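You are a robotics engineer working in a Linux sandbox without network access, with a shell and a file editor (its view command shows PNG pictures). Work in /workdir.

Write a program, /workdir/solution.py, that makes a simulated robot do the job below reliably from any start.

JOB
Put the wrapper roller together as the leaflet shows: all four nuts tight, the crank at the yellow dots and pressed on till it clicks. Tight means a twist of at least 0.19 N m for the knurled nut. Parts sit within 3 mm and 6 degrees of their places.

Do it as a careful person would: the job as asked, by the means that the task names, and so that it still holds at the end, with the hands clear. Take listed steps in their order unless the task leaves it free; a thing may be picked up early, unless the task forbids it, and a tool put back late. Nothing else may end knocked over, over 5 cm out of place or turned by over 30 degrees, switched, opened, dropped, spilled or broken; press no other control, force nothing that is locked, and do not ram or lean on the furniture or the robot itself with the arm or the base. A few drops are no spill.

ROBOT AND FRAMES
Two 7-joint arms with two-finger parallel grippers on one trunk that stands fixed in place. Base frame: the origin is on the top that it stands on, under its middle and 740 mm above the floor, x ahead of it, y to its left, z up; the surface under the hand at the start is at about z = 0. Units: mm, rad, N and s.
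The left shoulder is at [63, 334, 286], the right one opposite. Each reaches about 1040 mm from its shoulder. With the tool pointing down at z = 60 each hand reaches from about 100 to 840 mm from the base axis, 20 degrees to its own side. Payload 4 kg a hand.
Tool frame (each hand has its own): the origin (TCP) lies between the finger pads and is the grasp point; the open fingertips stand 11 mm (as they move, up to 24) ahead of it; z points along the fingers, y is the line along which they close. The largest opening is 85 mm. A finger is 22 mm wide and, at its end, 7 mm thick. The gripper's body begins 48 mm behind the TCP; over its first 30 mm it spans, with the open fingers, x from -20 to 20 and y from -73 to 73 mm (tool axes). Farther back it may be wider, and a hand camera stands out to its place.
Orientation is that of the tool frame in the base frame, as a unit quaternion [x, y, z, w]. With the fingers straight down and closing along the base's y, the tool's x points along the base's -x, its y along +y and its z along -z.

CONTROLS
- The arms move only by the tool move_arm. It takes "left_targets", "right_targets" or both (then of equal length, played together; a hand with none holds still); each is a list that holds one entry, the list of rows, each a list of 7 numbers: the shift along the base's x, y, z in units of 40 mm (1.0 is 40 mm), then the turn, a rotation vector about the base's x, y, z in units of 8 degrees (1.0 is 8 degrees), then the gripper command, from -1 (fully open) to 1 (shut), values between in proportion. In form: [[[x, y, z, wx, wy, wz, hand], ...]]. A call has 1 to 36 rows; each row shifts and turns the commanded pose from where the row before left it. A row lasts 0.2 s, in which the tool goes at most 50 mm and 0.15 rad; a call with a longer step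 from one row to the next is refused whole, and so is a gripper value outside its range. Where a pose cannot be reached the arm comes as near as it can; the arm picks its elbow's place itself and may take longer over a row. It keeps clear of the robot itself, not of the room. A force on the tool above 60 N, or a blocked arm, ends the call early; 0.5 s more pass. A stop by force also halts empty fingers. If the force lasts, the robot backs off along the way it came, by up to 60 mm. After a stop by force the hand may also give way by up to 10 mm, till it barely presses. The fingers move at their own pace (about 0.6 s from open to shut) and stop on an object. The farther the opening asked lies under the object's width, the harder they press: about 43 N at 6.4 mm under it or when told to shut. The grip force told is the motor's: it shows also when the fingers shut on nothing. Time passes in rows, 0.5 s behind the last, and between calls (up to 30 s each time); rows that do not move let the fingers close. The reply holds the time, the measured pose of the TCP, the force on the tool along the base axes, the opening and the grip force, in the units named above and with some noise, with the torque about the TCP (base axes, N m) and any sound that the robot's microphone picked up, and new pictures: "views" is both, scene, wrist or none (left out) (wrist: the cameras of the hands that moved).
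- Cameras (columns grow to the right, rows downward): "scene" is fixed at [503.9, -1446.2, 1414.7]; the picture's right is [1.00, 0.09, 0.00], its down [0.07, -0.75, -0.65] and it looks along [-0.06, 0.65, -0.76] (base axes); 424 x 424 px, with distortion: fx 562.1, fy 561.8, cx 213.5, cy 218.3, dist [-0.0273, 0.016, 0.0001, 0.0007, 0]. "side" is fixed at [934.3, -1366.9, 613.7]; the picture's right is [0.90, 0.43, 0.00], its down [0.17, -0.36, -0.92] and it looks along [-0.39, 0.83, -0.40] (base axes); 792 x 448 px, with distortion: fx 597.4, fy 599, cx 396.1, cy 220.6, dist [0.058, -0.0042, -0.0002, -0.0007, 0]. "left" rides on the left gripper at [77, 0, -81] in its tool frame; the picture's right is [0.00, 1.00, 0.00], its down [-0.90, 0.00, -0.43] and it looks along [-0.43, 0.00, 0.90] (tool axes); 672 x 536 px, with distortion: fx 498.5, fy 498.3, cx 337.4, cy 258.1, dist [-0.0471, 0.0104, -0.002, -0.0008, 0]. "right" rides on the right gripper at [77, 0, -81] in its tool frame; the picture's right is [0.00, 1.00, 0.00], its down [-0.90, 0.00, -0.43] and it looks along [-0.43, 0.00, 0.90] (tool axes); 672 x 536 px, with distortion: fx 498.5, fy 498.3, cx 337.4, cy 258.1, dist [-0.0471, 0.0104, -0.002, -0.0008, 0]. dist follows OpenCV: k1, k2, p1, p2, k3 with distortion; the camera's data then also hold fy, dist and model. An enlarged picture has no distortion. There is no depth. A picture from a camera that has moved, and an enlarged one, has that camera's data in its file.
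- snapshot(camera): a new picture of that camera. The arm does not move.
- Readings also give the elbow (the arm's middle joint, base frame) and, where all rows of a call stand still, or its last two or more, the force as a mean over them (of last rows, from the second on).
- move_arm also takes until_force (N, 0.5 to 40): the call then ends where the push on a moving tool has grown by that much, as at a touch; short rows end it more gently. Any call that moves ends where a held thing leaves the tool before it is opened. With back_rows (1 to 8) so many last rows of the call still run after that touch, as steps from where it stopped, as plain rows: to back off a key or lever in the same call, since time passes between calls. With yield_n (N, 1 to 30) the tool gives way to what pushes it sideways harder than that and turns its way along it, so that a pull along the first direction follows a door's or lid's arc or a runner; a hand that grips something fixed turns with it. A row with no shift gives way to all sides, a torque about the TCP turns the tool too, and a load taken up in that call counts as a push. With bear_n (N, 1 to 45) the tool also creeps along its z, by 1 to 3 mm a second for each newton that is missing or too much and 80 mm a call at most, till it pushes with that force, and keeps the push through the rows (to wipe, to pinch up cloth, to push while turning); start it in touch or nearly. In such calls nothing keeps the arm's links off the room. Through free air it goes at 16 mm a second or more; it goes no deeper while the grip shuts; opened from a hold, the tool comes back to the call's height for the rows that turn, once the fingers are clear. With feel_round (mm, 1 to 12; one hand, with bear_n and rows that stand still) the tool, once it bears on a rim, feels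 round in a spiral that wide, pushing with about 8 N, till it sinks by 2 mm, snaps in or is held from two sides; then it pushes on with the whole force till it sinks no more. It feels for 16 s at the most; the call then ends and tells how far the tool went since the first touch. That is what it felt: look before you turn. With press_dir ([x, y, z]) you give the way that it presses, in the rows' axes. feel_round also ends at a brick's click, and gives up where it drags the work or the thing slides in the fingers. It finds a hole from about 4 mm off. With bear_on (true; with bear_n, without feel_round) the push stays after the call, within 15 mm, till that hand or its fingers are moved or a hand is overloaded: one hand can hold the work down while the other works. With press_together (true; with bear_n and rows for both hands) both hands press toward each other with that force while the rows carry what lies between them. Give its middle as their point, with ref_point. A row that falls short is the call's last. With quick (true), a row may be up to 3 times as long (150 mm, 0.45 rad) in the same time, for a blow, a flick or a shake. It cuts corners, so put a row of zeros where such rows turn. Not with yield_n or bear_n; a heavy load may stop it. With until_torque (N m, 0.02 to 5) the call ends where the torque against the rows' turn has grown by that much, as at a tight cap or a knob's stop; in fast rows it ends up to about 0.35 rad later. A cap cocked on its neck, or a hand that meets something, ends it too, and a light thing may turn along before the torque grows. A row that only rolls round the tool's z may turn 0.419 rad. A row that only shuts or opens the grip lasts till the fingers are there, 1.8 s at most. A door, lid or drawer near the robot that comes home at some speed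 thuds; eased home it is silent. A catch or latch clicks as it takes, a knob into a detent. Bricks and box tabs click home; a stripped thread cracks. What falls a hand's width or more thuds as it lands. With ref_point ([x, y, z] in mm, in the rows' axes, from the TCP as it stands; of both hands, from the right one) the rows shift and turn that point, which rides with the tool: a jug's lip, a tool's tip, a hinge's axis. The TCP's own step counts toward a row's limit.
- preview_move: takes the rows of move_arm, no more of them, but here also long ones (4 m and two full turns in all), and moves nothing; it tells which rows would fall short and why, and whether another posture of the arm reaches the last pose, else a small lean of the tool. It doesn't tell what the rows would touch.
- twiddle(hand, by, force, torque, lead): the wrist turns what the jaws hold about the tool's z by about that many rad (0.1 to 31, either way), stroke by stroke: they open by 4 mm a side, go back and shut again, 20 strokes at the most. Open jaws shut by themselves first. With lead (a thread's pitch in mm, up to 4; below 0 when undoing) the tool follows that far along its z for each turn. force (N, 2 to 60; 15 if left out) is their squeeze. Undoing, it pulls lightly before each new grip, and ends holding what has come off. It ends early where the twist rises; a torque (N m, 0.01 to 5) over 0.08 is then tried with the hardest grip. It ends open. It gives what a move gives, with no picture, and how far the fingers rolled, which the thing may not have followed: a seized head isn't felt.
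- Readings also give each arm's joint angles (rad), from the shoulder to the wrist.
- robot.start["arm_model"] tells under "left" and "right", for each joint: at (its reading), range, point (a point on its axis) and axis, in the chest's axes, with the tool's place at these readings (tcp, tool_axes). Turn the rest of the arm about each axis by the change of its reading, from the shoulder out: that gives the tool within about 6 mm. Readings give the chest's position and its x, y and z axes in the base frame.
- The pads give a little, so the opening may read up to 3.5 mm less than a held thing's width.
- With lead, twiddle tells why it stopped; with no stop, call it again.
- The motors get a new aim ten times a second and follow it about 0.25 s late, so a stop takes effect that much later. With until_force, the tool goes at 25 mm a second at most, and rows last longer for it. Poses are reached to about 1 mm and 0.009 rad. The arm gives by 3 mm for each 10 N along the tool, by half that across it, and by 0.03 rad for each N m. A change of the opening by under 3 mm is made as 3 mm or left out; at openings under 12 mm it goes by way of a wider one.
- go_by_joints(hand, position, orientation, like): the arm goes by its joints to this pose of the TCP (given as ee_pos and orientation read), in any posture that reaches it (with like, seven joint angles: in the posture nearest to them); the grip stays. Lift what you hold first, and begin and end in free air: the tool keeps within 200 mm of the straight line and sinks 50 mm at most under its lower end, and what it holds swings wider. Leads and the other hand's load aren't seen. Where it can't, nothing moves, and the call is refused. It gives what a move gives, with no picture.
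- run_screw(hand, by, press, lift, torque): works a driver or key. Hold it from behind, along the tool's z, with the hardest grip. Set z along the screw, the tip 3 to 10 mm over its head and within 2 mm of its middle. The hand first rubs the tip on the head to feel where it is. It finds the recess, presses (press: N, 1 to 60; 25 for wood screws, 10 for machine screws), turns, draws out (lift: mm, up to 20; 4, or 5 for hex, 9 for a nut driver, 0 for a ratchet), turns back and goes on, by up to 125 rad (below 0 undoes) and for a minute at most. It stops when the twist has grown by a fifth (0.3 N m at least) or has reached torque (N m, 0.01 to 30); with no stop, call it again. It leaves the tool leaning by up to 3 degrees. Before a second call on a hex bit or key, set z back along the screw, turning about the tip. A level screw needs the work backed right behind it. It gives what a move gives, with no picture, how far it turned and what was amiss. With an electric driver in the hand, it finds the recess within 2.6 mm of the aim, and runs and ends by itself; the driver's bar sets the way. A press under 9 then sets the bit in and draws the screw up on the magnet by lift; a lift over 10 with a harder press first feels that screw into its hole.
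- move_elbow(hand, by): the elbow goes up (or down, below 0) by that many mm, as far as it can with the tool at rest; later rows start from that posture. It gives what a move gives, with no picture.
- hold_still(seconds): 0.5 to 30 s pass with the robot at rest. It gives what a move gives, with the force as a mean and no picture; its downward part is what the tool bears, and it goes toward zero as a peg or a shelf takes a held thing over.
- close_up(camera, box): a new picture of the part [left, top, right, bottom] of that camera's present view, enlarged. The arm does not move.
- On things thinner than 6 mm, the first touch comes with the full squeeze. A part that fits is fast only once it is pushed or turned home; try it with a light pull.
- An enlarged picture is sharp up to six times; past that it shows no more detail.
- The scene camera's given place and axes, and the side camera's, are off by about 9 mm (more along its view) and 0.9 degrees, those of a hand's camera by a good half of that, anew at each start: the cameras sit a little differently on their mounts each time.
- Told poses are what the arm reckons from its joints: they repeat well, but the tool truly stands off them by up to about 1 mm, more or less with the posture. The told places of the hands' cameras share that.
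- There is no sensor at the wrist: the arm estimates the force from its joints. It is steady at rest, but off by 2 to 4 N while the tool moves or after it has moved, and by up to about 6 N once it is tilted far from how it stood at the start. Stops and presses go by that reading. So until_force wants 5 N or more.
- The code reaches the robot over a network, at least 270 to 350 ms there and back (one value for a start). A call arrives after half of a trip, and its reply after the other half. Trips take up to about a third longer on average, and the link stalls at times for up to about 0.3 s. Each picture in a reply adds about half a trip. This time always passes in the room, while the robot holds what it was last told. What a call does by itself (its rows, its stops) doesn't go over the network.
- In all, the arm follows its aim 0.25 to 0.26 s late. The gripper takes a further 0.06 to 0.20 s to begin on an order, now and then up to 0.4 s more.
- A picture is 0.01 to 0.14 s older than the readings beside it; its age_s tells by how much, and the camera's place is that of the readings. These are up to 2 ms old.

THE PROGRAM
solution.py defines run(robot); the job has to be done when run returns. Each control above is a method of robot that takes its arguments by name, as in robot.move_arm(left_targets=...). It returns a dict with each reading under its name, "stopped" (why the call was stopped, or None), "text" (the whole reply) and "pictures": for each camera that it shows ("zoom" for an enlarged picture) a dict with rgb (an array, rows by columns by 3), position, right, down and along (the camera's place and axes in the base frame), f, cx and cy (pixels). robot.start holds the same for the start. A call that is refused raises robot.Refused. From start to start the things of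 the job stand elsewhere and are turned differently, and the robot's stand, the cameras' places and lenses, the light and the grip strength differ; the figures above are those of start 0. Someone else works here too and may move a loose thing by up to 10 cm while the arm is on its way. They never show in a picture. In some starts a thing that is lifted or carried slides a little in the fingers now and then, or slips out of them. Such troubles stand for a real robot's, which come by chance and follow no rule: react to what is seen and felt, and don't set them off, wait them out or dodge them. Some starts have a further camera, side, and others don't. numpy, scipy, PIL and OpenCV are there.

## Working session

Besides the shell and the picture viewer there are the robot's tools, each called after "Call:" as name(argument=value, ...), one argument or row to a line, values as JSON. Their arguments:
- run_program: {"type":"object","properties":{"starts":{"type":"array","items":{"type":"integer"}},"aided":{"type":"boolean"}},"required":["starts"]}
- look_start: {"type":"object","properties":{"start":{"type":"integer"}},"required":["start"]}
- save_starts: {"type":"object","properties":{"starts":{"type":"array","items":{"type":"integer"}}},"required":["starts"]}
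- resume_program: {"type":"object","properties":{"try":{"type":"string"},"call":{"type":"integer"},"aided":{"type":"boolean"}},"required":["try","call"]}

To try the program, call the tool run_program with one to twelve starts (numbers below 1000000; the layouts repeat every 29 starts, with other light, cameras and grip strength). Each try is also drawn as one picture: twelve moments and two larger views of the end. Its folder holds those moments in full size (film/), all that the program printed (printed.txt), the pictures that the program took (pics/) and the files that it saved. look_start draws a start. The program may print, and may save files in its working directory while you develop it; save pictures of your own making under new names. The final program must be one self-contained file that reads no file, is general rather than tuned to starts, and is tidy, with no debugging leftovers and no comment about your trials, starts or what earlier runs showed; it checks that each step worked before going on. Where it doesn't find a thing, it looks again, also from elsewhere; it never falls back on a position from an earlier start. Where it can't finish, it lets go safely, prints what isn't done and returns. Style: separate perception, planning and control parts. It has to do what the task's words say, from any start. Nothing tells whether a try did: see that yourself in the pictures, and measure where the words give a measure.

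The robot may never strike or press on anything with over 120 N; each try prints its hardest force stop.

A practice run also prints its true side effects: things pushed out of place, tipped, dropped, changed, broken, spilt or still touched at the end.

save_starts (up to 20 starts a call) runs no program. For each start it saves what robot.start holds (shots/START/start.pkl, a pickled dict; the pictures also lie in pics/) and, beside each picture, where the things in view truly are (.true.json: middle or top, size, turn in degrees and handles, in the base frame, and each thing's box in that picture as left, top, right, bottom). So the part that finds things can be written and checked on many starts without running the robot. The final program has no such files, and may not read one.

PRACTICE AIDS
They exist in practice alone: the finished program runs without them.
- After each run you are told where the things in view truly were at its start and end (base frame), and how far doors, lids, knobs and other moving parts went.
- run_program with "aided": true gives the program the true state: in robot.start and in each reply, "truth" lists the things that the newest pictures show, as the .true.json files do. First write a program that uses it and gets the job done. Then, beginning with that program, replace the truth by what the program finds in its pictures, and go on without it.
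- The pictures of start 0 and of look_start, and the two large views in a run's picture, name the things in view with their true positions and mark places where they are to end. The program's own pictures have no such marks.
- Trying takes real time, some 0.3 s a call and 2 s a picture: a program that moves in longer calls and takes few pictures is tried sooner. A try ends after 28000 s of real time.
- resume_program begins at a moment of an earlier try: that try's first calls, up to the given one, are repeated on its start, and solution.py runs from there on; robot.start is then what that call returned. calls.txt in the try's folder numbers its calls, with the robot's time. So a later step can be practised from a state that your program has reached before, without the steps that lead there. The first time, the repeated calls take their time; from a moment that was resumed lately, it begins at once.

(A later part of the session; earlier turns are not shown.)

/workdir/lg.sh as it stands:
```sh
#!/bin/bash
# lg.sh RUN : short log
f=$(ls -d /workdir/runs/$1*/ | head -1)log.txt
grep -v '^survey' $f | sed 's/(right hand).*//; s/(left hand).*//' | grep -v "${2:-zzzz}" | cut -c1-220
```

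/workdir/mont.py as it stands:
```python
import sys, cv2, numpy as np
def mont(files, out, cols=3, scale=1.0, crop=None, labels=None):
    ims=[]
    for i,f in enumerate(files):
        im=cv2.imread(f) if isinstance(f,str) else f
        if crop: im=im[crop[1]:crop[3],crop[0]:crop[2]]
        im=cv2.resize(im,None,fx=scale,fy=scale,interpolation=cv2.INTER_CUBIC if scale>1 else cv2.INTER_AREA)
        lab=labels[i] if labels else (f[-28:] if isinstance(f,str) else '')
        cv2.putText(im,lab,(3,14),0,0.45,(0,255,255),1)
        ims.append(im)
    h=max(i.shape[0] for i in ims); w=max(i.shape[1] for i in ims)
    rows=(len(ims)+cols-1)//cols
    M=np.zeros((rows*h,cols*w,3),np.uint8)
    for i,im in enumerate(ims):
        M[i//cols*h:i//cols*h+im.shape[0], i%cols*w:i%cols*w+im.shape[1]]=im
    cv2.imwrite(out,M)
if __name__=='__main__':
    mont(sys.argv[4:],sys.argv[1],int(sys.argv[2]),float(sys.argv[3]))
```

```bash
cd /workdir; cat src/g_hand.py; cat devlib.py
```

```text
class Hand:
    """One arm with its camera, at work on the things of the world."""

    PARKED = {"left": (0.8, -0.3, 0, 0.9, 0, 0.9), "right": (-0.3, -0.3, 0, 0.9, 0, 0.9)}
    TIGHT, TIGHT_ENOUGH = 0.28, 0.22

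    def __init__(self, robot, side, world):
        self.robot, self.side, self.world = robot, side, world
        self.arm = Arm(robot, side)
        self.planner = Planner(self.arm.kinematics, world)
        self.mount = inverse(self.arm.tool) @ told_camera(robot.start["pictures"][side])
        self.mount_error = np.eye(4)
        self.calibrated = False
        self.load = None
        self.width = 0.0

    # ---- getting about

    def park(self):
        """Draw the arm up and back, out of the other one's way."""
        arm = self.arm
        arm.follow([arm.kinematics.within_reach(pose(max(250 - arm.aim[2, 3], 0) * Z) @ arm.aim)])
        arm.follow([arm.kinematics.within_reach(pose((-20, -20, max(380 - arm.aim[2, 3], 0))) @ arm.aim)])
        arm.take_posture(np.r_[self.PARKED[self.side], arm.read("joint angles")[6]])

    def clear_off(self):
        """Draw the empty hand straight up from among the things."""
        arm = self.arm
        arm.follow([arm.kinematics.within_reach(pose(max(ROD_TOP + 45 - arm.aim[2, 3], 0) * Z) @ arm.aim, 6)], 8, until_force=15)

    def unpark(self):
        """Bring the hand down from its parking posture, pointing down over the table."""
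        arm = self.arm
        if arm.aim[2, 3] > 600:
            spot = self.world.plate.centre[:2] + 0.3 * (arm.kinematics.shoulder - self.world.plate.centre)[:2]
            bearing = np.arctan2(*(spot - arm.kinematics.shoulder[:2])[::-1])
            if not arm.repose(arm.kinematics.within_reach(tool_pose((*spot, 400), bearing + np.pi), 40)):
                raise Setback(f"the {self.side} arm does not come down")

    def move(self, path, stride=44.0, **options):
        """Follow a path that should be free."""
        stopped = self.arm.follow(path, stride, **options)
        self.check_hold()
        if stopped or norm(self.arm.tool[:3, 3] - path[-1][:3, 3]) > 8:
            raise Setback(f"the {self.side} arm did not get there ({stopped})")

    def travel(self, goal):
        """Go over the top of everything to a pose; gives False, and stays, if there is no way."""
        arm = self.arm
        routes = self.planner.routes(arm.aim, goal, arm.gap, self.load)
        tried = []
        for route in itertools.islice(routes, 8):
            if arm.reaches(route):
                self.move(route)
                return True
            tried.append(route)
        if tried:
            leave, arrive = (arm.kinematics.within_reach(pose(70 * Z) @ tried[0][index]) for index in (0, -2))
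            if arm.kinematics.posture(arrive) is not None and arm.reaches([tried[0][0], leave]):
                self.move([tried[0][0], leave])
                reposed = arm.repose(arrive)
                log("   repose", reposed)
                self.check_hold()
                if reposed and arm.reaches(tried[0][-2:]):
                    self.move(tried[0][-2:])
                    return True
        return False

    def check_hold(self):
        if self.load and self.arm.gap < self.width - 5.5:
            load, self.load = self.load.at(self.arm.tool @ self.load.pose), None
            raise Lost(f"the {load.kind} slipped out of the fingers", load.kind, load.centre)

    # ---- looking

    def view(self):
        self.arm.rest()
        self.check_hold()
        picture = self.robot.snapshot(camera=self.side)["pictures"][self.side]
        fingers = Body(finger_shape(round(self.arm.gap)), told_camera(picture) @ inverse(self.mount))
        return View(picture, self.mount_error, fingers)

    def look_at(self, point, distance, facing=None, lean=-22 * DEG):
        """A view of a point from about that far, or None if the camera can't get there."""
        facing = heading(self.arm.aim @ TOOL_DOWN) if facing is None else facing
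        for tool in itertools.islice(self.planner.viewpoints(self.mount, point, distance, facing, lean), 0, 16, 4):
            if self.travel(tool):
                if not self.load and self.arm.gap < 80:
                    self.arm.open_to(FULL_OPENING)
                return self.view()
        return None

    def calibrate(self, plate):
        """Look at the plate from many sides to learn how the camera sits; gives the plate and the views."""
        views = []
        for facing, lean, distance in ((105, -25, 330), (135, 12, 400), (180, -5, 340), (225, 10, 400),
                                       (270, -25, 330), (330, 0, 340), (60, -10, 330), (20, 0, 330), (300, 10, 330)):
            tool = tool_pose((0, 0, 0), heading(plate.pose) + facing * DEG, lean * DEG)
            tool[:3, 3] = place(plate.pose, 45 * Z) - place(tool @ self.mount, distance * Z)
            near = self.arm.kinematics.within_reach(tool, 25)
            if len(views) < 6 and norm(near[:3, 3] - tool[:3, 3]) < 50 and self.arm.kinematics.effort(near) < 1:
                if self.travel(near):
                    views.append(self.view())
        if len(views) < 3:
            raise Setback("the plate could not be seen from enough sides")
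        fitted = list(self.world.fitted.values())
        self.mount_error, plate = calibrate(views, plate, fitted)
        supports = [view.support(plate, fitted) for view in views]
        log("calibrated", self.mount_error[:3, 3], np.round(supports, 2), plate.pose[:3, 3])
        if np.median(supports) < 0.5:
            raise Setback("the views of the plate do not agree")
        self.calibrated = True
        return plate, views

    # ---- picking up and putting down

    def pick(self, body, grasp):
        """Grip a loose part and lift it."""
        arm, world = self.arm, self.world
        arm.open_to(grasp.opening)
        if not self.travel(arm.kinematics.within_reach(backed(body.pose @ grasp.tool, 65), 6)):
            self.planner.failed.append(body.pose @ grasp.tool)
            raise Setback(f"there is no way to the {body.kind}")
        view = self.view()
        seen = sighted(view, body, world.bodies(body))
        world.loose.remove(body)
        if seen is None:
            self.planner.failed.append(body.pose @ grasp.tool)
            raise Lost(f"the {body.kind} is not where it was", body.kind, body.centre, body.corners[:, 2].min() > 1)
        world.loose.append(seen)
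        log("  pick", body.kind, seen.centre, "off", seen.centre - body.centre, rotation_between(body.pose, seen.pose)[2] / DEG,
            "support", round(view.support(seen, world.bodies(seen)), 2), "lean", round(np.arccos(min(1, -arm.tool[2, 2])) / DEG))
        if norm(seen.corners - body.corners).max() > 6:
            raise Setback(f"the {body.kind} lies otherwise than thought")
        offset = arm.tool[:3, 3] - view.hand.pose[:3, 3]
        tool = pose(offset) @ seen.pose @ grasp.tool
        retreat = [backed(tool, distance) for distance in (30, 65)]
        if not arm.reaches([retreat[0], tool]):
            self.planner.failed.append(tool)
            raise Setback(f"the arm does not reach the {body.kind}")
        stopped = arm.follow([backed(tool, 45)], 10, until_force=8) or arm.follow([tool], 5, until_force=8)
        if not stopped:
            arm.settle(tool)
            arm.open_to(grasp.width - 9)
            log("  gap", arm.gap, arm.read("gripper_force"), arm.read("wrist_force"))
        world.loose.remove(seen)
        if stopped or not grasp.width - 4.5 < arm.gap < grasp.width + 2.5:
            self.planner.failed.append(tool)
            arm.open_to(grasp.opening)
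            arm.follow(retreat[1:], 20)
            raise Lost(f"the fingers missed the {body.kind}", body.kind, seen.centre, seen.corners[:, 2].min() > 1)
        self.load, self.width = seen.at(inverse(grasp.tool)), grasp.width
        way_out = [arm.kinematics.within_reach(stage, 6) for stage in self.planner.way_out(seen, tool)]
        self.move(way_out[:1], 4)
        self.move(way_out[1:], 15)

    @property
    def grasp(self):
        return Grasp(inverse(self.load.pose), self.width, self.width, 0)

    def inspect_load(self, view):
        """Measure how the held part sits in the fingers."""
        tool = view.hand.pose
        held = held_pose(view, self.load.at(tool @ self.load.pose), self.world.bodies())
        change = pose_error(self.load.pose, inverse(tool) @ held.pose)
        log("  load", change[:3], change[3:] / DEG, round(view.support(held, self.world.bodies()), 2), self.arm.gap)
        self.load = held.at(inverse(tool) @ held.pose)
        return held

    def let_go(self, play):
        """Open the fingers a little and draw them back."""
        arm = self.arm
        self.load = None
        arm.open_to(self.width + play)
        arm.follow([arm.kinematics.within_reach(backed(arm.aim, 40), 4)], 8, until_force=15)

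    def put_down(self, put, release):
        """Set the held part on the table."""
        arm = self.arm
        if not self.travel(backed(release @ inverse(self.load.pose), 45)):
            self.planner.failed.append(release @ inverse(self.load.pose))
            raise Setback("there is no way to a free spot")
        self.inspect_load(self.view())
        tool = release @ inverse(self.load.pose)
        self.move([pose(8 * Z) @ tool], 10)
        arm.follow([pose(-2 * Z) @ tool], 1.5, until_force=5)
        self.check_hold()
        self.let_go(18)
        self.world.loose.append(put)

    # ---- fitting

    def present(self, step):
        """Carry the held part to its seat; gives the turn with which it goes in."""
        world = self.world
        for _ in range(2):
            fit = self.planner.fitting(step, self.grasp, world.bodies())
            if fit is None:
                break
            way = world.plate.pose[:3, :3] @ step.way
            seat = world.plate.pose @ step.seat @ step.release @ fit[1]
            there = pose((step.entry + 12) * way) @ seat
            there = pose(max(ROD_TOP + 12 - self.load.at(there).corners[:, 2].min(), 0) * Z) @ there
            if self.travel(there @ inverse(self.load.pose)):
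                return fit[1]
            self.planner.failed.append(seat @ inverse(self.load.pose))
        raise Setback(f"the {step.name} can't be brought to its place as it is held")

    def line_up(self, step, turn, distance):
        """Bring the held part in line with its seat, that far off; gives the tool's pose for letting it go."""
        arm = self.arm
        for _ in range(4):
            view = self.view()
            held = self.inspect_load(view)
            seat = seat_in_view(view, self.world, step, held)
            goal = pose(arm.tool[:3, 3] - view.hand.pose[:3, 3]) @ seat @ step.release @ turn @ inverse(self.load.pose)
            way = seat[:3, :3] @ (inverse(step.seat)[:3, :3] @ step.way)
            there = pose(distance * way) @ goal
            error = pose_error(arm.tool, there)
            log("  line up", error[:3], error[3:] / DEG)
            if norm(error[:3] - way * (error[:3] @ way)) < 0.7 and norm(error[:3]) < 2 and norm(error[3:]) < 0.6 * DEG:
                break
            if error[2] < -14:
                arm.settle(pose(-error[2] * Z) @ there)
                self.move([pose(error[2] * Z) @ arm.aim], 5, until_force=8)
            else:
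                arm.settle(there)
        return goal, way

    def push(self, goal, way, stages, force):
        """Go straight toward a goal in stages of (distance left, stride); gives the distance left at the end."""
        arm = self.arm
        for left, stride in stages:
            step = left - (arm.tool[:3, 3] - goal[:3, 3]) @ way
            if step < 0 and arm.follow([pose(step * way) @ arm.aim], stride, until_force=force):
                break
        arm.rest()
        self.check_hold()
        error = pose_error(goal, arm.tool)
        log("  pushed", error[:3], error[3:] / DEG, arm.read("wrist_force"), arm.read("torque"))
        return error[:3] @ way

    def feed(self, goal, way, entry, slack=2.0):
        """Push the held part along its guides, feeling round where it catches; gives whether it got there."""
        stages = [(max(entry - 20, 5), 2), (5, 5), (-3, 1.5)]
        left = self.push(goal, way, stages, 7)
        for _ in range(3):
            if left < slack:
                break
            self.arm.feel(-way, 3)
            before, left = left, self.push(goal, way, stages, 7)
            if before - left < 1.5:
                break
        return left < slack

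    def press_on(self, goal, way, entry):
        """Press the held crank on till it clicks, and draw the roller back to its middle; gives whether it clicked."""
        arm = self.arm
        arm.heard = ""
        if not self.feed(goal, way, entry, 6):
            return False
        for force in range(8, 27, 3):
            if "snap" not in arm.heard and "click" not in arm.heard:
                arm.bear(-way, force)
                self.check_hold()
                log("  bear", force, pose_error(goal, arm.tool)[:3] @ way, arm.read("wrist_force") @ way)
        if "snap" not in arm.heard and "click" not in arm.heard:
            return False
        home = arm.tool[:3, 3] @ way
        for _ in range(16):
            arm.follow([pose(1.5 * way) @ arm.aim] * 2, 5)
            log("  draw", pose_error(goal, arm.tool)[:3] @ way, arm.read("wrist_force") @ way)
            if arm.tool[:3, 3] @ way > home + 4.2:
                break
        return True

    def plumb(self, crank):
        """Close the fingers loosely round the crank's handle where it should hang."""
        arm, others = self.arm, self.world.bodies()
        for grasp in self.planner.grasps(crank):
            tool = crank.pose @ grasp.tool
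            if min(self.planner.room_for(backed(tool, distance), 60, others + [crank]) for distance in (0, 30, 65)) > 3:
                arm.open_to(60)
                if self.travel(backed(tool, 65)) and not arm.follow([tool], 5, until_force=8):
                    arm.settle(tool)
                    arm.open_to(30)
                    arm.open_to(22)
                    arm.open_to(40)
                arm.follow([backed(arm.aim, 40)], 8, until_force=15)
                return

    def tighten(self, nut):
        """Run a nut down from the start of its thread and tighten it; gives whether it is tight."""
        arm = self.arm
        arm.open_to(34)
        arm.follow([over_nut(nut, arm.aim)], 5, until_force=10)
        arm.settle(arm.aim)
        expected, rolled, tight = 2 * np.pi * THREAD_LENGTH / THREAD_PITCH, 0.0, False
        for _ in range(10):
            angle, stopped = arm.screw(float(np.clip(expected + 3 - rolled, 5, 21)),
                                       self.TIGHT if rolled < expected + 6 else self.TIGHT_ENOUGH)
            rolled += angle
            log("  screw", angle, stopped, arm.tool[:3, 3] - nut[:3, 3], arm.gap)
            tight = "torque asked" in stopped and rolled > expected - 7
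            if tight or "nothing" in stopped or rolled > expected + 16:
                break
        arm.open_to(36)
        arm.follow([arm.kinematics.within_reach(backed(arm.aim, 40), 4)], 8, until_force=15)
        return tight

    def run_down(self, step):
        """Tighten a nut that already sits on its rod."""
        nut = self.world.plate.pose @ step.seat @ step.release
        tools = [over_nut(nut, tool_pose(np.zeros(3), facing)) for facing in np.arange(0, 360, 30) * DEG]
        self.arm.open_to(40)
        if not self.travel(backed(min(tools, key=self.planner.effort), 40)) or not self.tighten(nut):
            raise Lost(f"the {step.name} did not get tight", step.kind, nut[:3, 3])
        self.confirm(step)

    def insert(self, step):
        """Put the held part into its seat, make it fast if it has to be, and let it go."""
        arm = self.arm
        turn = self.present(step)
        for _ in range(3):
            goal, way = self.line_up(step, turn, step.entry + 4)
            if (self.press_on if step.kind == "crank" else self.feed)(goal, way, step.entry):
                break
            self.move([pose((step.entry + 4 - (arm.tool - goal)[:3, 3] @ way) * way) @ arm.aim], 5, until_force=20)
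        else:
            self.planner.failed.append(goal)
            raise Setback(f"the {step.name} does not go in")
        if step.kind == "nut":
            nut, self.load = goal @ self.load.pose, None
            if not self.tighten(nut):
                raise Lost(f"the {step.name} did not get tight", step.kind, nut[:3, 3])
        else:
            self.let_go(25 if step.kind == "crank" else 8)
        self.confirm(step)

    def confirm(self, step):
        """Look whether a part that has been let go sits in its place; a crank is made to hang straight."""
        world, known = self.world, self.world.bodies()
        seat = world.plate.pose @ step.seat
        seen = body = Body(PARTS[step.kind].shape, seat, step.kind)
        for _ in range(3 if step.kind == "crank" else 0):
            self.arm.rest(3)
            seen = hanging_crank(self.view(), seat, known)
            log("  crank hangs", rotation_between(seat, seen.pose) @ seat[:3, 0] / DEG, place(inverse(seat), seen.pose[:3, 3]))
            if norm(rotation_between(seat, seen.pose)) < 3 * DEG:
                break
            self.plumb(body)
        views = [self.view()]
        for turn in (90, -90, 180, None):
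            support, seen = joint_fit(views, seen, known, 2.5)
            shift, tilt = misplacement(seen, seat)
            log("  confirm", round(support, 2), seat[:3, :3].T @ shift, tilt / DEG)
            if support > 0.45 and norm(shift) < (3 if len(views) > 1 else 4) and tilt < 5 * DEG:
                world.fitted[step.name] = body
                return
            if turn is not None:
                views += filter(None, [self.look_at(body.centre, 230, heading(views[0].hand.pose @ TOOL_DOWN) + turn * DEG)])
        raise Lost(f"the {step.name} does not sit in its place", step.kind, body.centre)
import json,cv2,pickle,numpy as np
from lib import *
np.set_printoptions(precision=2,suppress=True,linewidth=170)
def loadpic(f):
    d=json.load(open(f[:-4]+'.json')); d['rgb']=cv2.imread(f)[:,:,::-1].copy(); return d
def draw(view,bodies,img=None,s=1,col=(0,255,0),blockers=()):
    if img is None: img=cv2.resize(view.rgb[:,:,::-1].copy(),None,fx=s,fy=s,interpolation=cv2.INTER_CUBIC)
    for b in bodies:
        _,px,_=view.trace(b,blockers)
        for x,y in (px+.5)*s-.5:
            img[int(round(y)),int(round(x))]=col
    return img
import glob
from mont import mont
def survey(r):
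    d=pickle.load(open(glob.glob(f'runs/{r}/survey.pkl')[0],'rb'))
    vs=[View(s['pic'],d['err'],Body(finger_shape(85),s['tool'])) for s in d['shots']]
    return d,vs,Body(PLATE,d['plate'],'plate')
RUNS=['011_start10','012_start2','012_start25','012_start28','013_start0','013_start5','013_start13','013_start6','013_start20']
TRUTH=pickle.load(open('/workdir/truth.pkl','rb'))
NAME={'side frame':'frame','bridge bar':'bar','bearing block':'block','dough ramp':'ramp','knurled nut':'nut','crank':'crank','drive roller':'drive roller','pressure roller':'pressure roller'}
def truth_bodies(s):
    out=[]
    for t in TRUTH[s%29]:
        k=NAME[t['name']]
        if k in('crank','drive roller','pressure roller'): continue
        out.append(Body(PARTS[k].shape,pose((*t['centre'][:2],0),(0,0,t['yaw']*DEG)),k))
    return out
def crop(view,body,size=160,others=(),pad=1.5):
    c=view.project(body.centre); r=body.shape.radius*view.scale(body.centre)*pad; s=size/(2*r)
    A=np.array([[s,0,size/2-s*c[0]],[0,s,size/2-s*c[1]]])
    im=cv2.warpAffine(view.rgb[:,:,::-1].copy(),A,(size,size),flags=cv2.INTER_CUBIC)
    for b,col in [(body,(0,255,0))]+[(o,(255,0,255)) for o in others]:
        for x,y in view.trace(b)[1]@A[:,:2].T+A[:,2]:
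            if 0<=x<size-1 and 0<=y<size-1: im[int(round(y)),int(round(x))]=col
    return im
def truth_world(s):
    st=pickle.load(open(f'/workdir/shots/{s}/start.pkl','rb')); K=Kinematics(st,'right')
    stand=Body(stand_shape([K.shoulder,Kinematics(st,'left').shoulder]),np.eye(4),'stand')
    R={NAME[t['name']]:t for t in TRUTH[s]}; a,b=np.array(R['drive roller']['centre']),np.array(R['pressure roller']['centre'])
    c=place(spin(Z,45*DEG),(a+b)/2); u=round((c[0]-25)/50)*50+25; v=round((c[1]-167-30)/50)*50+30
    plate=Body(PLATE,spin(Z,-45*DEG)@pose((u,v,0)),'plate'); yaw=spin(Z,(R['drive roller']['yaw']-90)*DEG)
    room=[stand,Body(CRADLE,pose((*((a+b)/2)[:2],0))@yaw,'cradle'),Body(LEAFLET,plate.pose@pose((0,255,0)),'leaflet'),Body(WALL,plate.pose@pose((0,255,0)),'wall')]
    loose=truth_bodies(s)+[Body(PARTS[k].shape,pose(R[k]['centre'])@yaw,k) for k in ('drive roller','pressure roller')]
    return K,World(room,plate,loose)
SH={'plate':PLATE,'cradle':CRADLE,'leaflet':LEAFLET,'wall':WALL,**{k:p.shape for k,p in PARTS.items()}}
class CK:
    def __init__(s,path,side='right'):
        s.d=d=pickle.load(open('/workdir/runs/'+path,'rb')); s.dir='/workdir/runs/'+path.split('/')[0]; s.side=side
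        s.err=d['hands'][side]['err']; dec=lambda e:e and Body(SH[e[0]],e[1],e[0])
        s.world=World([dec(e) for e in d['room']],dec(d['plate']),[dec(e) for e in d['loose']],{k:dec(e) for k,e in d['fitted'].items()})
        s.mount=inverse(Arm(type('R',(),{'start':d['start']}),side).tool)@told_camera(d['start']['pictures'][side]); s.load=dec(d['hands'][side]['load']); s.grey=d['grey']
    def view(s,n,gap=85):
        pic=loadpic(n if isinstance(n,str) else f'{s.dir}/pics/{n:03d}_{s.side}.png'); return View(pic,s.err,Body(finger_shape(gap),told_camera(pic)@inverse(s.mount)))
def full(c):
    st=c.d['start']; K=Kinematics(st,c.side)
    c.world.room.insert(0,Body(stand_shape([Kinematics(st,s).shoulder for s in('right','left')]),np.eye(4),'stand')); return Planner(K,c.world)
```

```bash
cd /workdir; ls runs | tail -15; for s in 0 9 28; do echo "=== $s"; ./lg.sh 030_start$s/ 2>/dev/null | head -0; grep -v '^survey' runs/030_start$s/log.txt | grep -E "STEP|LOST|SETBACK|RELAY|USE|CHAOS|stopped|fallen|examined|repose|Error|preview|rival" | sed 's/(right hand).*//; s/(left hand).*//' | cut -c1-170 | uniq | head -70; done
```

```text
029_start25
029_start3
029_start7
030_start0
030_start1001
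030_start1002
030_start1003
030_start1004
030_start11
030_start2
030_start28
030_start4
030_start5
030_start8
030_start9
=== 0
STEP plain frame call 47
   stopped stopped in row 13 
   stopped stopped in row 5 
STEP dotted frame call 82
   stopped stopped in row 9 
LOST the frame slipped out of the fingers
  fallen frame 0.72 [ 402.42 -318.82   29.86] [0.99 0.16 0.  ]
  examined [-50.63  20.88 -28.28] 90.2
  RELAY ramp right [ 495.62 -693.23   29.  ]
   stopped stopped in row 7 
SETBACK no frame can be gripped
    log('STEP',step.name,'call',robot.n); job.do(step); save(job,robot,str(i+1))
=== 9
STEP plain frame call 53
   stopped stopped in row 12 
   stopped stopped in row 6 
STEP dotted frame call 90
   stopped stopped in row 13 
   stopped stopped in row 5 
STEP lower plain block call 140
   stopped stopped in row 6 
STEP lower dotted block call 180
   preview right hand would fall short: row 9 (row 9: joint 1 at its end (1 is at the shoulder); short by 5.0 mm and 0.052 rad; another posture of the arm reaches the las
   preview right hand would fall short: row 11 (row 11: joint 1 at its end (1 is at the shoulder); short by 66.0 mm and 0.0 rad; another posture of the arm reaches the la
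   preview right hand would fall short: row 10, 11 (row 10: joint 1 at its end (1 is at the shoulder); short by 6.0 mm and 0.035 rad; another posture of the arm reaches t
   preview right hand would fall short: row 10 (row 10: joint 1 at its end (1 is at the shoulder); short by 55.0 mm and 0.0 rad; another posture of the arm reaches the la
   preview right hand would fall short: row 3, 4, 5, 6, 7, 8 (row 3: joint 1, 7 at its end (1 is at the shoulder); short by 33.0 mm and 0.105 rad; another posture of the 
   preview right hand would fall short: row 4, 5, 6, 7, 8, 9, 10 (row 4: joint 1, 7 at its end (1 is at the shoulder); short by 47.0 mm and 0.07 rad; another posture of t
   preview right hand would fall short: row 4, 5, 6, 7, 8, 9, 10 (row 4: joint 3, 7 at its end (1 is at the shoulder); short by 82.0 mm and 0.314 rad; another posture of 
   preview right hand would fall short: row 3, 4, 5, 6, 7, 8 (row 3: joint 1, 7 at its end (1 is at the shoulder); short by 28.0 mm and 0.105 rad; another posture of the 
   repose True
   stopped stopped in row 6 
STEP drive roller call 225
   rival 0.78 0.88 [-0.31  0.22 -0.15 -0.02 -0.02  0.  ]
   stopped stopped in row 5 
STEP upper plain block call 266
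  RELAY block right [ 450.1  -469.33   16.5 ]
   stopped stopped in row 7 
   stopped stopped in row 6 
STEP upper dotted block call 318
  RELAY block right [149.72  73.27  16.5 ]
SETBACK there is no way to a free spot
   preview right hand would fall short: row 8 (row 8: joint 1 at its end (1 is at the shoulder); short by 18.0 mm and 0.0 rad; another posture of the arm reaches the last
   stopped stopped in row 7 
   preview right hand would fall short: row 2, 3, 4 (row 2: joint 1 at its end (1 is at the shoulder); short by 8.0 mm and 0.157 rad; another posture of the arm reaches t
   preview right hand would fall short: row 2, 3, 4 (row 2: joint 1 at its end (1 is at the shoulder); short by 11.0 mm and 0.157 rad; another posture of the arm reaches 
   preview right hand would fall short: row 6, 7, 8 (row 6: joint 1 at its end (1 is at the shoulder); short by 41.0 mm and 0.122 rad; another posture of the arm reaches 
   preview right hand would fall short: row 6, 7, 8, 9, 10, 11, 12, 13, 14 (row 6: joint 1 at its end (1 is at the shoulder); short by 6.0 mm and 0.541 rad; another postu
   preview right hand would fall short: row 6, 7, 8, 9, 10, 11, 12, 13, 14 (row 6: joint 1 at its end (1 is at the shoulder); short by 7.0 mm and 0.524 rad; another postu
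   preview right hand would fall short: row 5, 6, 7, 8, 9, 10, 11, 12, 13, 14 (row 5: joint 1 at its end (1 is at the shoulder); short by 1.0 mm and 0.052 rad; another po
   preview right hand would fall short: row 9, 10, 11, 12, 13, 14 (row 9: joint 1, 7 at its end (1 is at the shoulder); short by 35.0 mm and 0.611 rad; another posture of
   repose True
   rival 0.74 0.87 [-1.25 -1.14 -1.18 -0.01  0.01 -0.  ]
   stopped stopped in row 6 
STEP pressure roller call 396
   stopped stopped in row 6 
STEP plain bar call 431
   stopped stopped in row 10 
LOST the bar slipped out of the fingers
  fallen bar 0.88 [284.29 -73.3    5.74] [-0.04 -0.01 -1.  ]
  examined [  23.14  146.19 -102.53] 53.97
   stopped stopped in row 13 
   feel stopped in row 2 
   stopped stopped in row 3 
STEP dotted bar call 499
   stopped stopped in row 6 
STEP plain front nut call 527
   stopped stopped in row 5 
STEP plain back nut call 565
   stopped stopped in row 6 
STEP dotted front nut call 615
   stopped stopped in row 6 
STEP dotted back nut call 655
   stopped stopped in row 6 
STEP front ramp call 692
   stopped stopped in row 8 
LOST the ramp slipped out of the fingers
  fallen ramp 0.28 [ 460.26 -221.99  104.33] [ 0.99 -0.16 -0.05]
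  RELAY ramp right [199.21  73.58  29.  ]
   stopped stopped in row 6 
LOST the ramp slipped out of the fingers
  fallen ramp 0.87 [ 58.58 -72.52  20.95] [-0.   -1.   -0.01]
  examined [-224.4   245.83  -22.08] 123.51
=== 28
STEP plain frame call 49
   stopped stopped in row 13 
   stopped stopped in row 6 
STEP dotted frame call 85
   stopped stopped in row 5 
STEP lower plain block call 116
USE left
   stopped stopped in row 6 
STEP lower dotted block call 181
USE right
   stopped stopped in row 6 
STEP drive roller call 224
   stopped stopped in row 5 
STEP upper plain block call 258
STEP upper dotted block call 287
  RELAY block left [-105.87 -110.54   16.5 ]
USE left
   preview left hand would fall short: row 5 (row 5: the arm would meet the other arm; short by 4.0 mm and 0.017 rad; another posture of the arm reaches the last pose)
   preview left hand would fall short: row 5 (row 5: the arm would meet the other arm; short by 10.0 mm and 0.035 rad; another posture of the arm reaches the last pose)
   preview left hand would fall short: row 7 (row 7: the arm would meet the other arm; short by 4.0 mm and 0.0 rad; another posture of the arm reaches the last pose)
   preview left hand would fall short: row 9, 10 (row 9: joint 6, 7 at its end (1 is at the shoulder); short by 35.0 mm and 0.506 rad; another posture of the arm reaches 
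   preview left hand would fall short: row 9, 10 (row 9: joint 6, 7 at its end (1 is at the shoulder); short by 36.0 mm and 0.436 rad; another posture of the arm reaches 
   preview left hand would fall short: row 9, 10 (row 9: joint 6, 7 at its end (1 is at the shoulder); short by 82.0 mm and 0.524 rad; another posture of the arm reaches 
   preview left hand would fall short: row 6 (row 6: the arm would meet the other arm; short by 120.0 mm and 0.017 rad; another posture of the arm reaches the last pose)
   repose False
SETBACK there is no way to the block
  RELAY block left [-105.87 -110.54   16.5 ]
USE right
SETBACK the upper dotted block can't be brought to its place as it is held
SETBACK there is no way to a free spot
    log('STEP',step.name,'call',robot.n); job.do(step); save(job,robot,str(i+1))
```

```bash
cd /workdir; grep -v '^survey' runs/030_start0/log.txt | cut -c1-200 | tail -40; ls runs/030_start0 runs/030_start0/pics | head -80; tail -30 runs/030_start0/trace.txt | cut -c1-220
```

```text
  pick ramp [ 572.2  -367.86   29.  ] off [-0.66  0.33 -0.  ] 0.14 support 0.97 lean 0
  gap 40.0 34.3 [0.8 1.4 1.7]
  load [ 0.73 -0.92  0.07] [0.13 0.41 0.05] 0.99 40.0
   stopped stopped in row 7 (right hand): the force on the tool changed by as much as was asked; the commanded pose now lies on the row's line, as far along as the tool got
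SETBACK no frame can be gripped
== CHECKPOINT e135 call 135 t 259.3 real 242
SETBACK no frame can be gripped
== CHECKPOINT e135 call 135 t 259.3 real 247
SETBACK no frame can be gripped
== CHECKPOINT e135 call 135 t 259.3 real 253
SETBACK no frame can be gripped
== CHECKPOINT e135 call 135 t 259.3 real 257
SETBACK no frame can be gripped
== CHECKPOINT e135 call 135 t 259.3 real 261
SETBACK no frame can be gripped
== CHECKPOINT e135 call 135 t 259.3 real 266
SETBACK no frame can be gripped
== CHECKPOINT e135 call 135 t 259.3 real 273
SETBACK no frame can be gripped
== CHECKPOINT e135 call 135 t 259.3 real 279
SETBACK no frame can be gripped
== CHECKPOINT e135 call 135 t 259.3 real 286
SETBACK no frame can be gripped
== CHECKPOINT e135 call 135 t 259.3 real 291
SETBACK no frame can be gripped
== CHECKPOINT e135 call 135 t 259.3 real 297
SETBACK no frame can be gripped
== CHECKPOINT e135 call 135 t 259.3 real 305
SETBACK no frame can be gripped
== CHECKPOINT e135 call 135 t 259.3 real 310
SETBACK no frame can be gripped
== CHECKPOINT e135 call 135 t 259.3 real 316
Traceback (most recent call last):
  File "solution.py", line 2083, in run
    log('STEP',step.name,'call',robot.n); job.do(step); save(job,robot,str(i+1))
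                                          ~~~~~~^^^^^^
  File "solution.py", line 2029, in do
    raise Setback(reason)
<run_path>.Setback: no frame can be gripped

runs/030_start0:
calls.txt
ck_0.pkl
ck_1.pkl
ck_e135.pkl
ck_e98.pkl
film
film.png
log.txt
pics
printed.txt
solution.py
trace.txt

runs/030_start0/pics:
000_left.json
000_left.png
000_right.json
000_right.png
000_scene.json
000_scene.png
000_side.json
000_side.png
009_right.json
009_right.png
013_right.json
013_right.png
018_right.json
018_right.png
023_right.json
023_right.png
028_right.json
028_right.png
033_right.json
033_right.png
038_right.json
038_right.png
043_right.json
043_right.png
048_right.json
048_right.png
054_right.json
054_right.png
059_right.json
059_right.png
066_right.json
066_right.png
080_right.json
080_right.png
087_right.json
087_right.png
103_right.json
103_right.png
109_right.json
109_right.png
128_right.json
128_right.png
133_right.json
133_right.png
137_right.json
137_right.png
144_right.json
144_right.png
159_right.json
159_right.png
94 move_arm 169.4 [224.9, -254.6, 89.0] [0.367, 0.297, -0.063, 2.485, 0.03, 0.527, -0.028] 18.0 36.4 [0.5, -0.3, -1.3] None
95 move_arm 171.3 [235.0, -250.1, 154.1] [0.351, 0.113, -0.075, 2.349, 0.007, 0.846, -0.003] 18.0 35.9 [0.1, 0.9, -2.5] None
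97 move_arm 174.1 [428.9, -292.9, 231.5] [0.169, 0.332, 0.009, 1.724, 0.084, 1.232, 0.518] 8.8 0.0 [-0.1, 0.7, 0.2] stopped in row 9 (right hand): the held thing left the tool;
98 hold_still 175.5 [428.9, -293.1, 231.3] [0.171, 0.332, 0.009, 1.726, 0.084, 1.23, 0.517] 8.8 0.1 [-0.3, 0.7, 0.3] None
99 move_arm 176.5 [428.9, -293.1, 231.3] [0.171, 0.332, 0.009, 1.726, 0.084, 1.23, 0.517] 8.8 0.1 [-0.4, 0.6, 0.3] None
101 move_arm 179.0 [426.5, -296.6, 260.0] [0.002, 0.103, 0.012, 1.927, -0.138, 0.981, 0.78] 8.8 0.1 [-0.3, 1.0, 0.8] None
102 move_arm 180.6 [426.7, -296.4, 260.0] [0.003, 0.103, 0.012, 1.927, -0.138, 0.983, 0.78] 85.2 0.1 [-0.3, 0.9, 0.8] None
103 hold_still 182.0 [426.7, -296.4, 260.0] [0.003, 0.103, 0.012, 1.927, -0.138, 0.983, 0.78] 85.2 0.1 [-0.4, 0.9, 0.8] None
106 move_arm 186.5 [395.9, -290.3, 260.1] [-0.136, 0.195, -0.136, 1.819, -0.133, 1.223, 2.147] 85.2 0.1 [0.8, 0.3, 0.1] None
107 hold_still 187.8 [395.9, -290.3, 260.1] [-0.136, 0.195, -0.136, 1.819, -0.133, 1.223, 2.147] 85.2 0.1 [0.8, 0.3, 0.2] None
110 move_arm 194.8 [419.1, -332.5, 259.4] [0.271, 0.122, 0.166, 1.908, 0.155, 1.045, -1.223] 85.2 0.0 [1.8, 1.5, -0.1] None
111 hold_still 196.1 [419.2, -332.6, 259.4] [0.271, 0.122, 0.166, 1.908, 0.155, 1.045, -1.222] 85.2 0.1 [1.7, 1.5, -0.1] None
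113 move_arm 216.3 [419.1, -332.6, 259.3] [0.269, 0.122, 0.166, 1.908, 0.155, 1.045, -1.222] 60.5 0.0 [1.7, 1.6, -0.1] None
115 move_arm 222.9 [573.1, -368.2, 116.6] [-0.321, 0.723, -0.417, 1.522, 0.335, 0.972, 1.969] 60.5 0.0 [-0.3, -0.3, 0.1] None
116 hold_still 224.2 [573.1, -368.6, 117.4] [-0.323, 0.721, -0.417, 1.524, 0.335, 0.97, 1.969] 60.5 0.0 [-0.2, -0.3, 0.1] None
119 move_arm 226.9 [571.7, -367.9, 97.2] [-0.316, 0.749, -0.407, 1.546, 0.349, 0.923, 1.955] 60.5 0.1 [0.1, 0.5, 0.1] None
120 move_arm 229.6 [571.7, -367.8, 52.4] [-0.302, 0.817, -0.379, 1.581, 0.382, 0.82, 1.927] 60.5 0.0 [0.4, 0.9, 0.9] None
121 move_arm 231.0 [571.5, -368.1, 51.1] [-0.302, 0.819, -0.38, 1.583, 0.386, 0.817, 1.934] 60.5 0.0 [0.4, 1.1, 0.8] None
122 move_arm 232.4 [571.0, -368.0, 50.7] [-0.302, 0.815, -0.377, 1.597, 0.386, 0.799, 1.923] 60.5 0.0 [0.8, 1.1, 0.8] None
123 move_arm 233.9 [570.9, -367.8, 50.8] [-0.304, 0.813, -0.379, 1.597, 0.386, 0.799, 1.923] 40.0 34.3 [0.8, 1.4, 1.7] None
124 move_arm 235.1 [572.0, -367.6, 57.7] [-0.302, 0.81, -0.384, 1.576, 0.379, 0.834, 1.929] 40.0 33.9 [-0.3, 1.4, -1.6] None
125 move_arm 236.9 [571.5, -367.8, 124.1] [-0.328, 0.712, -0.429, 1.52, 0.335, 0.986, 1.965] 40.0 34.4 [0.0, 0.3, -1.4] None
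127 move_arm 245.3 [521.7, -646.6, 199.8] [-0.312, 0.712, 0.565, 1.255, -0.382, 1.276, -1.021] 40.0 34.4 [0.5, -0.4, -1.7] None
128 move_arm 248.0 [495.5, -694.0, 96.4] [-0.349, 0.874, 0.67, 1.365, -0.569, 1.091, -1.511] 40.0 34.0 [0.3, 0.6, -1.5] None
129 hold_still 249.3 [495.6, -693.8, 96.9] [-0.347, 0.874, 0.672, 1.365, -0.569, 1.091, -1.511] 40.0 34.0 [0.3, 0.6, -1.6] None
131 move_arm 251.8 [495.9, -692.7, 59.7] [-0.36, 0.92, 0.641, 1.4, -0.606, 1.011, -1.484] 40.0 34.2 [0.7, 0.6, -2.0] None
132 move_arm 254.3 [496.7, -692.8, 53.4] [-0.367, 0.934, 0.635, 1.391, -0.609, 1.014, -1.482] 40.0 34.4 [0.8, 0.1, -0.2] stopped in row 7 (right hand): the force on the tool changed
133 hold_still 255.7 [496.7, -692.7, 53.4] [-0.367, 0.934, 0.635, 1.391, -0.609, 1.014, -1.484] 40.0 33.4 [1.1, 0.1, 0.1] None
134 move_arm 256.9 [496.7, -692.7, 53.3] [-0.367, 0.934, 0.635, 1.391, -0.609, 1.014, -1.484] 58.5 0.0 [1.0, 0.2, -0.2] None
135 move_arm 259.3 [496.2, -692.4, 93.4] [-0.354, 0.878, 0.661, 1.367, -0.572, 1.089, -1.51] 58.5 0.1 [1.1, 1.1, -0.7] None
```

View /workdir/runs/030_start0/film.png

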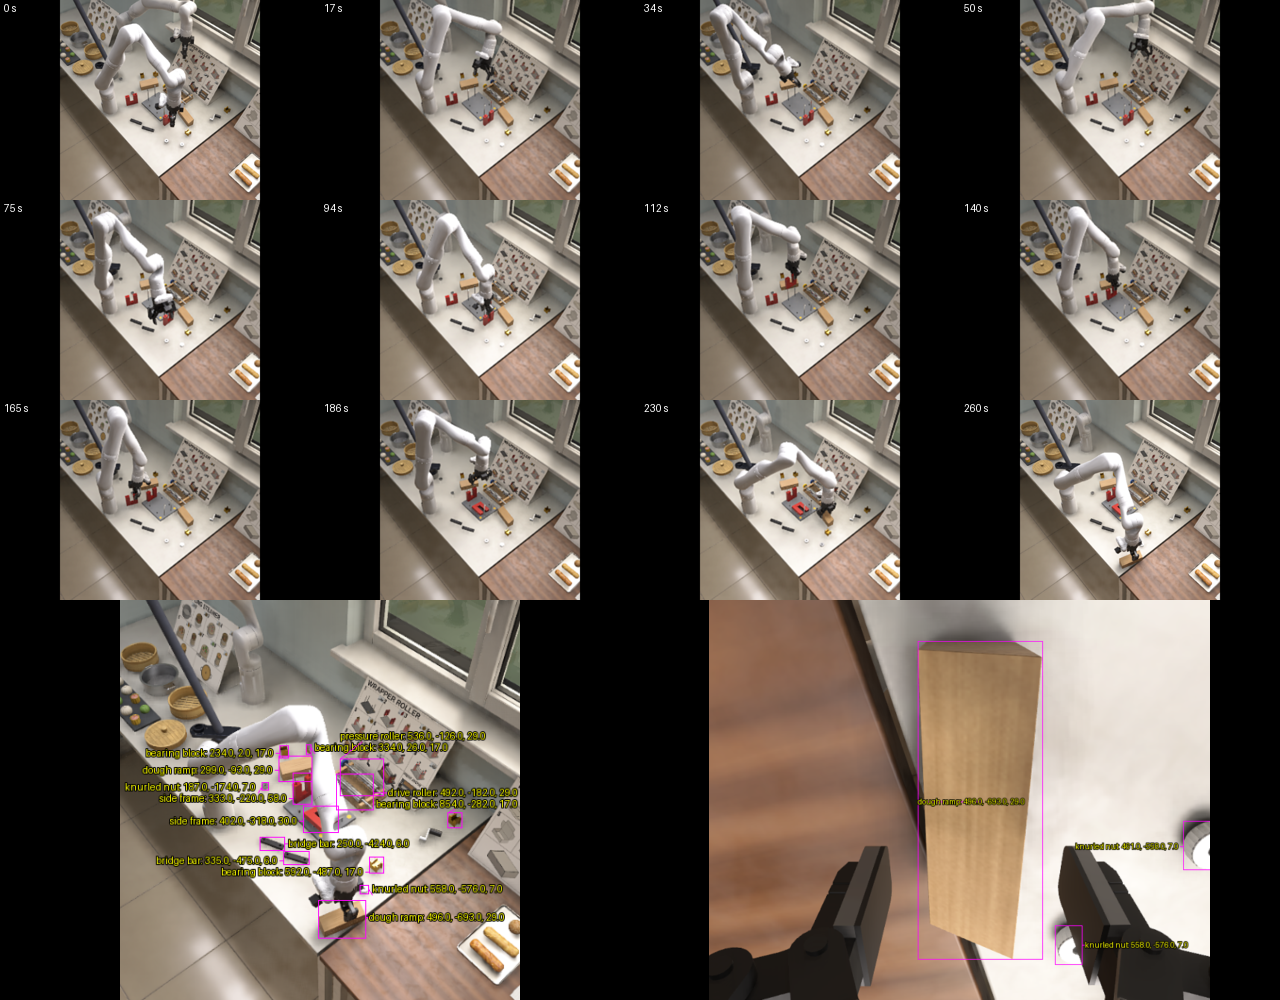

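```bash
cd /workdir; F() { grep -v '^survey' runs/030_start$1/log.txt | sed 's/(right hand).*//; s/(left hand).*//' | cut -c1-150; }; echo == 5; F 5 | grep -n "STEP" ; F 5 | awk '/STEP plain front nut/{p=1} p' | grep -v -E "CHECKPOINT|plate \[" | head -60
```

```text
== 5
3:STEP plain frame call 53
23:STEP dotted frame call 97
39:STEP lower plain block call 132
58:STEP lower dotted block call 165
78:STEP drive roller call 208
100:STEP upper plain block call 241
120:STEP upper dotted block call 277
181:STEP pressure roller call 366
199:STEP plain bar call 397
212:STEP dotted bar call 427
234:STEP plain front nut call 485
517:    log('STEP',step.name,'call',robot.n); job.do(step); save(job,robot,str(i+1))
STEP plain front nut call 485
  pick nut [ 525.93 -454.35    6.85] off [-0.56  0.35 -0.  ] -0.0 support 0.8 lean 0
  gap 23.9 30.5 [ 0.1 -0.6 -1.5]
   stopped stopped in row 4 
LOST the nut slipped out of the fingers
  fallen nut 0.91 [ 499.83 -473.89    3.72] [-0.21  0.01  0.98]
  examined [ 223.63 -268.66 -117.76] 12.29
  pick nut [ 499.54 -474.14    3.72] off [-0.29 -0.26  0.  ] 7.3 support 0.55 lean 0
  gap 24.8 36.8 [-1.3  0.2 -1.2]
  load [ 2.33 -0.25  2.86] [ 0.08 11.21 -0.05] 0.68 24.8
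  line up [-2.18  2.09 -6.74] [-7.87 -8.14  0.11]
  load [-0.03 -0.04  0.13] [ 0.01  0.19 -0.  ] 0.71 24.8
  line up [-0.04 -0.3   0.18] [-0.3   0.12 -0.36]
  pushed [ 0.25  0.01 -3.58] [ 0.3  -0.12  0.36] [ 0.6  0.4 -1. ] [-0.16  0.16 -0.1 ]
  screw 17.98  [ 0.17  1.86 28.5 ] 22.4
  screw 13.44 the grip shut on nothing [-0.93  1.06 33.2 ] 0.0
LOST the plain front nut did not get tight
  fallen nut 0.83 [ 276.65 -204.77  118.  ] [ 0.   -0.02  1.  ]
  examined [ 0.44  0.46 -3.49] 1.37
  pick nut [ 276.73 -204.11  118.  ] off [0.08 0.65 0.  ] -3.15 support 0.59 lean 1
  gap 24.4 33.5 [-1.  -2.4  5.7]
  load [-0.54 -0.25  0.09] [0.02 0.94 0.  ] 0.56 23.9
  line up [ 0.24  0.28 -8.82] [-0.88 -0.26 -0.12]
  load [-0.82  0.02  0.79] [ 0.06 -0.61 -0.  ] 0.67 23.9
  line up [-0.53  0.68  0.99] [ 0.48  0.27 -0.04]
  load [-0.61 -0.01  0.63] [ 0.07 -0.62 -0.  ] 0.67 23.7
  line up [0.12 0.86 0.41] [ 0.62  0.3  -0.04]
  load [-0.36  0.    0.37] [ 0.07 -0.33 -0.  ] 0.65 23.7
  line up [-0.63  0.44  0.41] [ 0.45 -0.14 -0.06]
  pushed [ 0.33 -0.34 -3.11] [0.13 0.14 0.06] [-0.4 -1.1  0. ] [ 0.19 -0.03 -0.09]
  screw 16.58  [-0.65  0.26 28.94] 22.4
  screw 9.43 the grip shut on nothing [-0.75 -0.74 33.44] 0.0
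LOST the plain front nut did not get tight
  fallen nut 0.82 [ 276.6  -205.    117.78] [ 0.01 -0.02  1.  ]
  examined [ 0.4   0.22 -3.7 ] 1.02
  pick nut [ 276.7  -204.4   117.78] off [0.09 0.61 0.  ] 2.12 support 0.59 lean 1
  gap 23.7 29.9 [-1.6 -1.6 -1.4]
  load [-0.55 -0.28  1.14] [0.02 0.27 0.  ] 0.67 23.7
  line up [ 0.04 -0.68 -7.41] [-0.46  0.09 -0.28]
  load [-0.59  0.01  0.61] [ 0.02 -0.51 -0.  ] 0.68 23.7
  line up [-0.96 -0.28  0.22] [ 0.54  0.11 -0.36]
  load [-0.31 -0.    0.35] [ 0.01 -0.31 -0.  ] 0.67 23.7
  line up [ 0.01 -0.07  0.69] [0.43 0.21 0.2 ]
  pushed [-0.4  -0.83 -2.69] [-0.43 -0.21 -0.2 ] [-1.4 -0.3 -0.6] [ 0.13 -0.13 -0.08]
  screw 16.58  [-0.29  0.57 29.43] 22.4
  screw 12.57 the grip shut on nothing [-0.99 -0.03 33.63] 0.0
LOST the plain front nut did not get tight
  fallen nut 0.83 [ 275.8  -204.86  117.98] [ 0.01 -0.02  1.  ]
  examined [-0.4   0.36 -3.5 ] 1.23
  pick nut [ 275.93 -204.05  117.98] off [0.12 0.81 0.  ] 0.83 support 0.58 lean 0
  gap 24.8 31.1 [ 1.  -3.1 -2.1]
  load [-0.4  -0.2   1.32] [ 0.09 -0.18  0.  ] 0.66 24.8
  line up [ 0.15 -1.35 -7.69] [ 0.13 -0.23 -0.2 ]
  load [-0.34 -0.02  0.37] [ 0.09 -0.28  0.  ] 0.68 24.8
  line up [-0.17  0.18  0.71] [0.35 0.24 0.28]
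  pushed [ 0.38 -0.38 -2.61] [-0.35 -0.24 -0.28] [-0.6 -1.6 -1.6] [ 0.29 -0.03 -0.23]
  screw 16.58  [-0.42  0.01 28.99] 21.6
  screw 15.71  [-1.02 -0.19 28.79] 21.6
  screw 8.41  [-0.52  0.31 29.19] 21.6
  screw 4.99  [ 0.08  0.31 29.09] 21.6
```

```bash
cd /workdir; F() { grep -v '^survey' runs/030_start$1/log.txt | sed 's/(right hand).*//; s/(left hand).*//' | cut -c1-130; }; for s in 1001 1002 1003 1004; do echo == $s; F $s | grep -E "LOST|SETBACK|RELAY|USE|CHAOS|fallen|examined|repose|Error" | uniq | head -32; done
```

```text
== 1001
CHAOS block [417.9, -445.0, 145.9] call 214
LOST the block slipped out of the fingers
  fallen block 0.74 [ 417.36 -447.36   53.16] [0. 0. 1.]
  examined [-0.4  -1.14  0.94] 0.36
  RELAY block right [236.41  16.53  16.5 ]
   repose False
SETBACK there is no way to a free spot
CHAOS block [250.3, -7.0, 61.1] call 347
LOST the block slipped out of the fingers
   repose True
  fallen block 0.71 [242.83   2.14  16.58] [-0.01  0.    1.  ]
  examined [-174.93  448.36  -68.72] 70.92
CHAOS bar [441.1, -604.8, 74.1] call 465
LOST the bar slipped out of the fingers
  fallen bar 0.28 [ 375.9  -432.03   51.77] [0.61 0.68 0.41]
== 1002
  RELAY block right [163.15  84.09  16.5 ]
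LOST the lower dotted block does not sit in its place
  fallen block 0.64 [ 418.47 -304.81   51.92] [-0.01 -0.02  1.  ]
  examined [ 1.    0.17 -0.37] 1.36
CHAOS block [261.7, 54.5, 150.1] call 340
LOST the block slipped out of the fingers
  fallen block 0.67 [259.47  55.26  16.53] [0.02 0.01 1.  ]
  examined [-158.    360.23  -68.79] 79.66
CHAOS block [417.6, -303.0, 146.1] call 386
LOST the block slipped out of the fingers
  fallen block 0.66 [ 417.9  -304.63   85.17] [ 0.03 -0.01  1.  ]
  examined [ 0.43  0.34 -0.12] 1.87
CHAOS nut [384.1, -210.4, 173.8] call 627
LOST the nut slipped out of the fingers
  fallen nut 0.81 [ 384.63 -206.12   17.32] [-0.07 -0.06  1.  ]
  examined [ -54.07   77.66 -103.82] 5.32
SETBACK no nut can be gripped
== 1003
CHAOS frame [194.5, -255.9, 117.4] call 95
LOST the frame slipped out of the fingers
  fallen frame 0.88 [ 162.16 -248.12   44.36] [0. 0. 1.]
  examined [-218.94   20.56  -13.98] 44.39
LOST the block is not where it was
CHAOS block [385.6, -265.6, 184.7] call 322
LOST the block slipped out of the fingers
  fallen block 0.73 [ 382.35 -267.69   85.53] [ 0.02 -0.    1.  ]
  examined [1.26 0.99 0.06] 1.68
CHAOS nut [484.6, -391.2, 85.8] call 485
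LOST the nut slipped out of the fingers
  fallen nut 0.38 [ 463.84 -422.94   13.12] [-0.61 -0.02 -0.79]
CHAOS nut [79.2, -78.6, 31.2] call 562
SETBACK the right arm did not get there (the held thing left the tool)
SETBACK there is no way to a free spot
== 1004
CHAOS block [297.2, -324.7, 146.3] call 137
LOST the block slipped out of the fingers
  fallen block 0.76 [ 297.92 -324.98   51.08] [ 0.01 -0.    1.  ]
  examined [ 0.01  0.91 -1.27] 0.68
CHAOS block [417.1, -446.6, 181.8] call 173
LOST the block slipped out of the fingers
  fallen block 0.78 [ 419.06 -446.81   51.79] [-0.01 -0.02  1.  ]
  examined [ 0.76 -0.89 -0.56] 1.07
CHAOS drive roller [357.5, -384.2, 171.7] call 214
LOST the drive roller slipped out of the fingers
  fallen drive roller 0.68 [ 361.28 -388.84   61.29] [-0. -0.  1.]
  examined [-0.37  0.59 -0.16] 0.28
  RELAY block right [262.14 -57.24  16.5 ]
LOST the block slipped out of the fingers
  fallen block 0.78 [299.69 -61.47  13.07] [-1.    0.   -0.01]
  examined [-118.61  384.44  -72.35] 97.83
  RELAY ramp right [ 312.55 -651.14   29.  ]
CHAOS ramp [322.9, -135.1, 50.7] call 326
SETBACK the right arm did not get there (the held thing left the tool)
SETBACK no block can be gripped
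```

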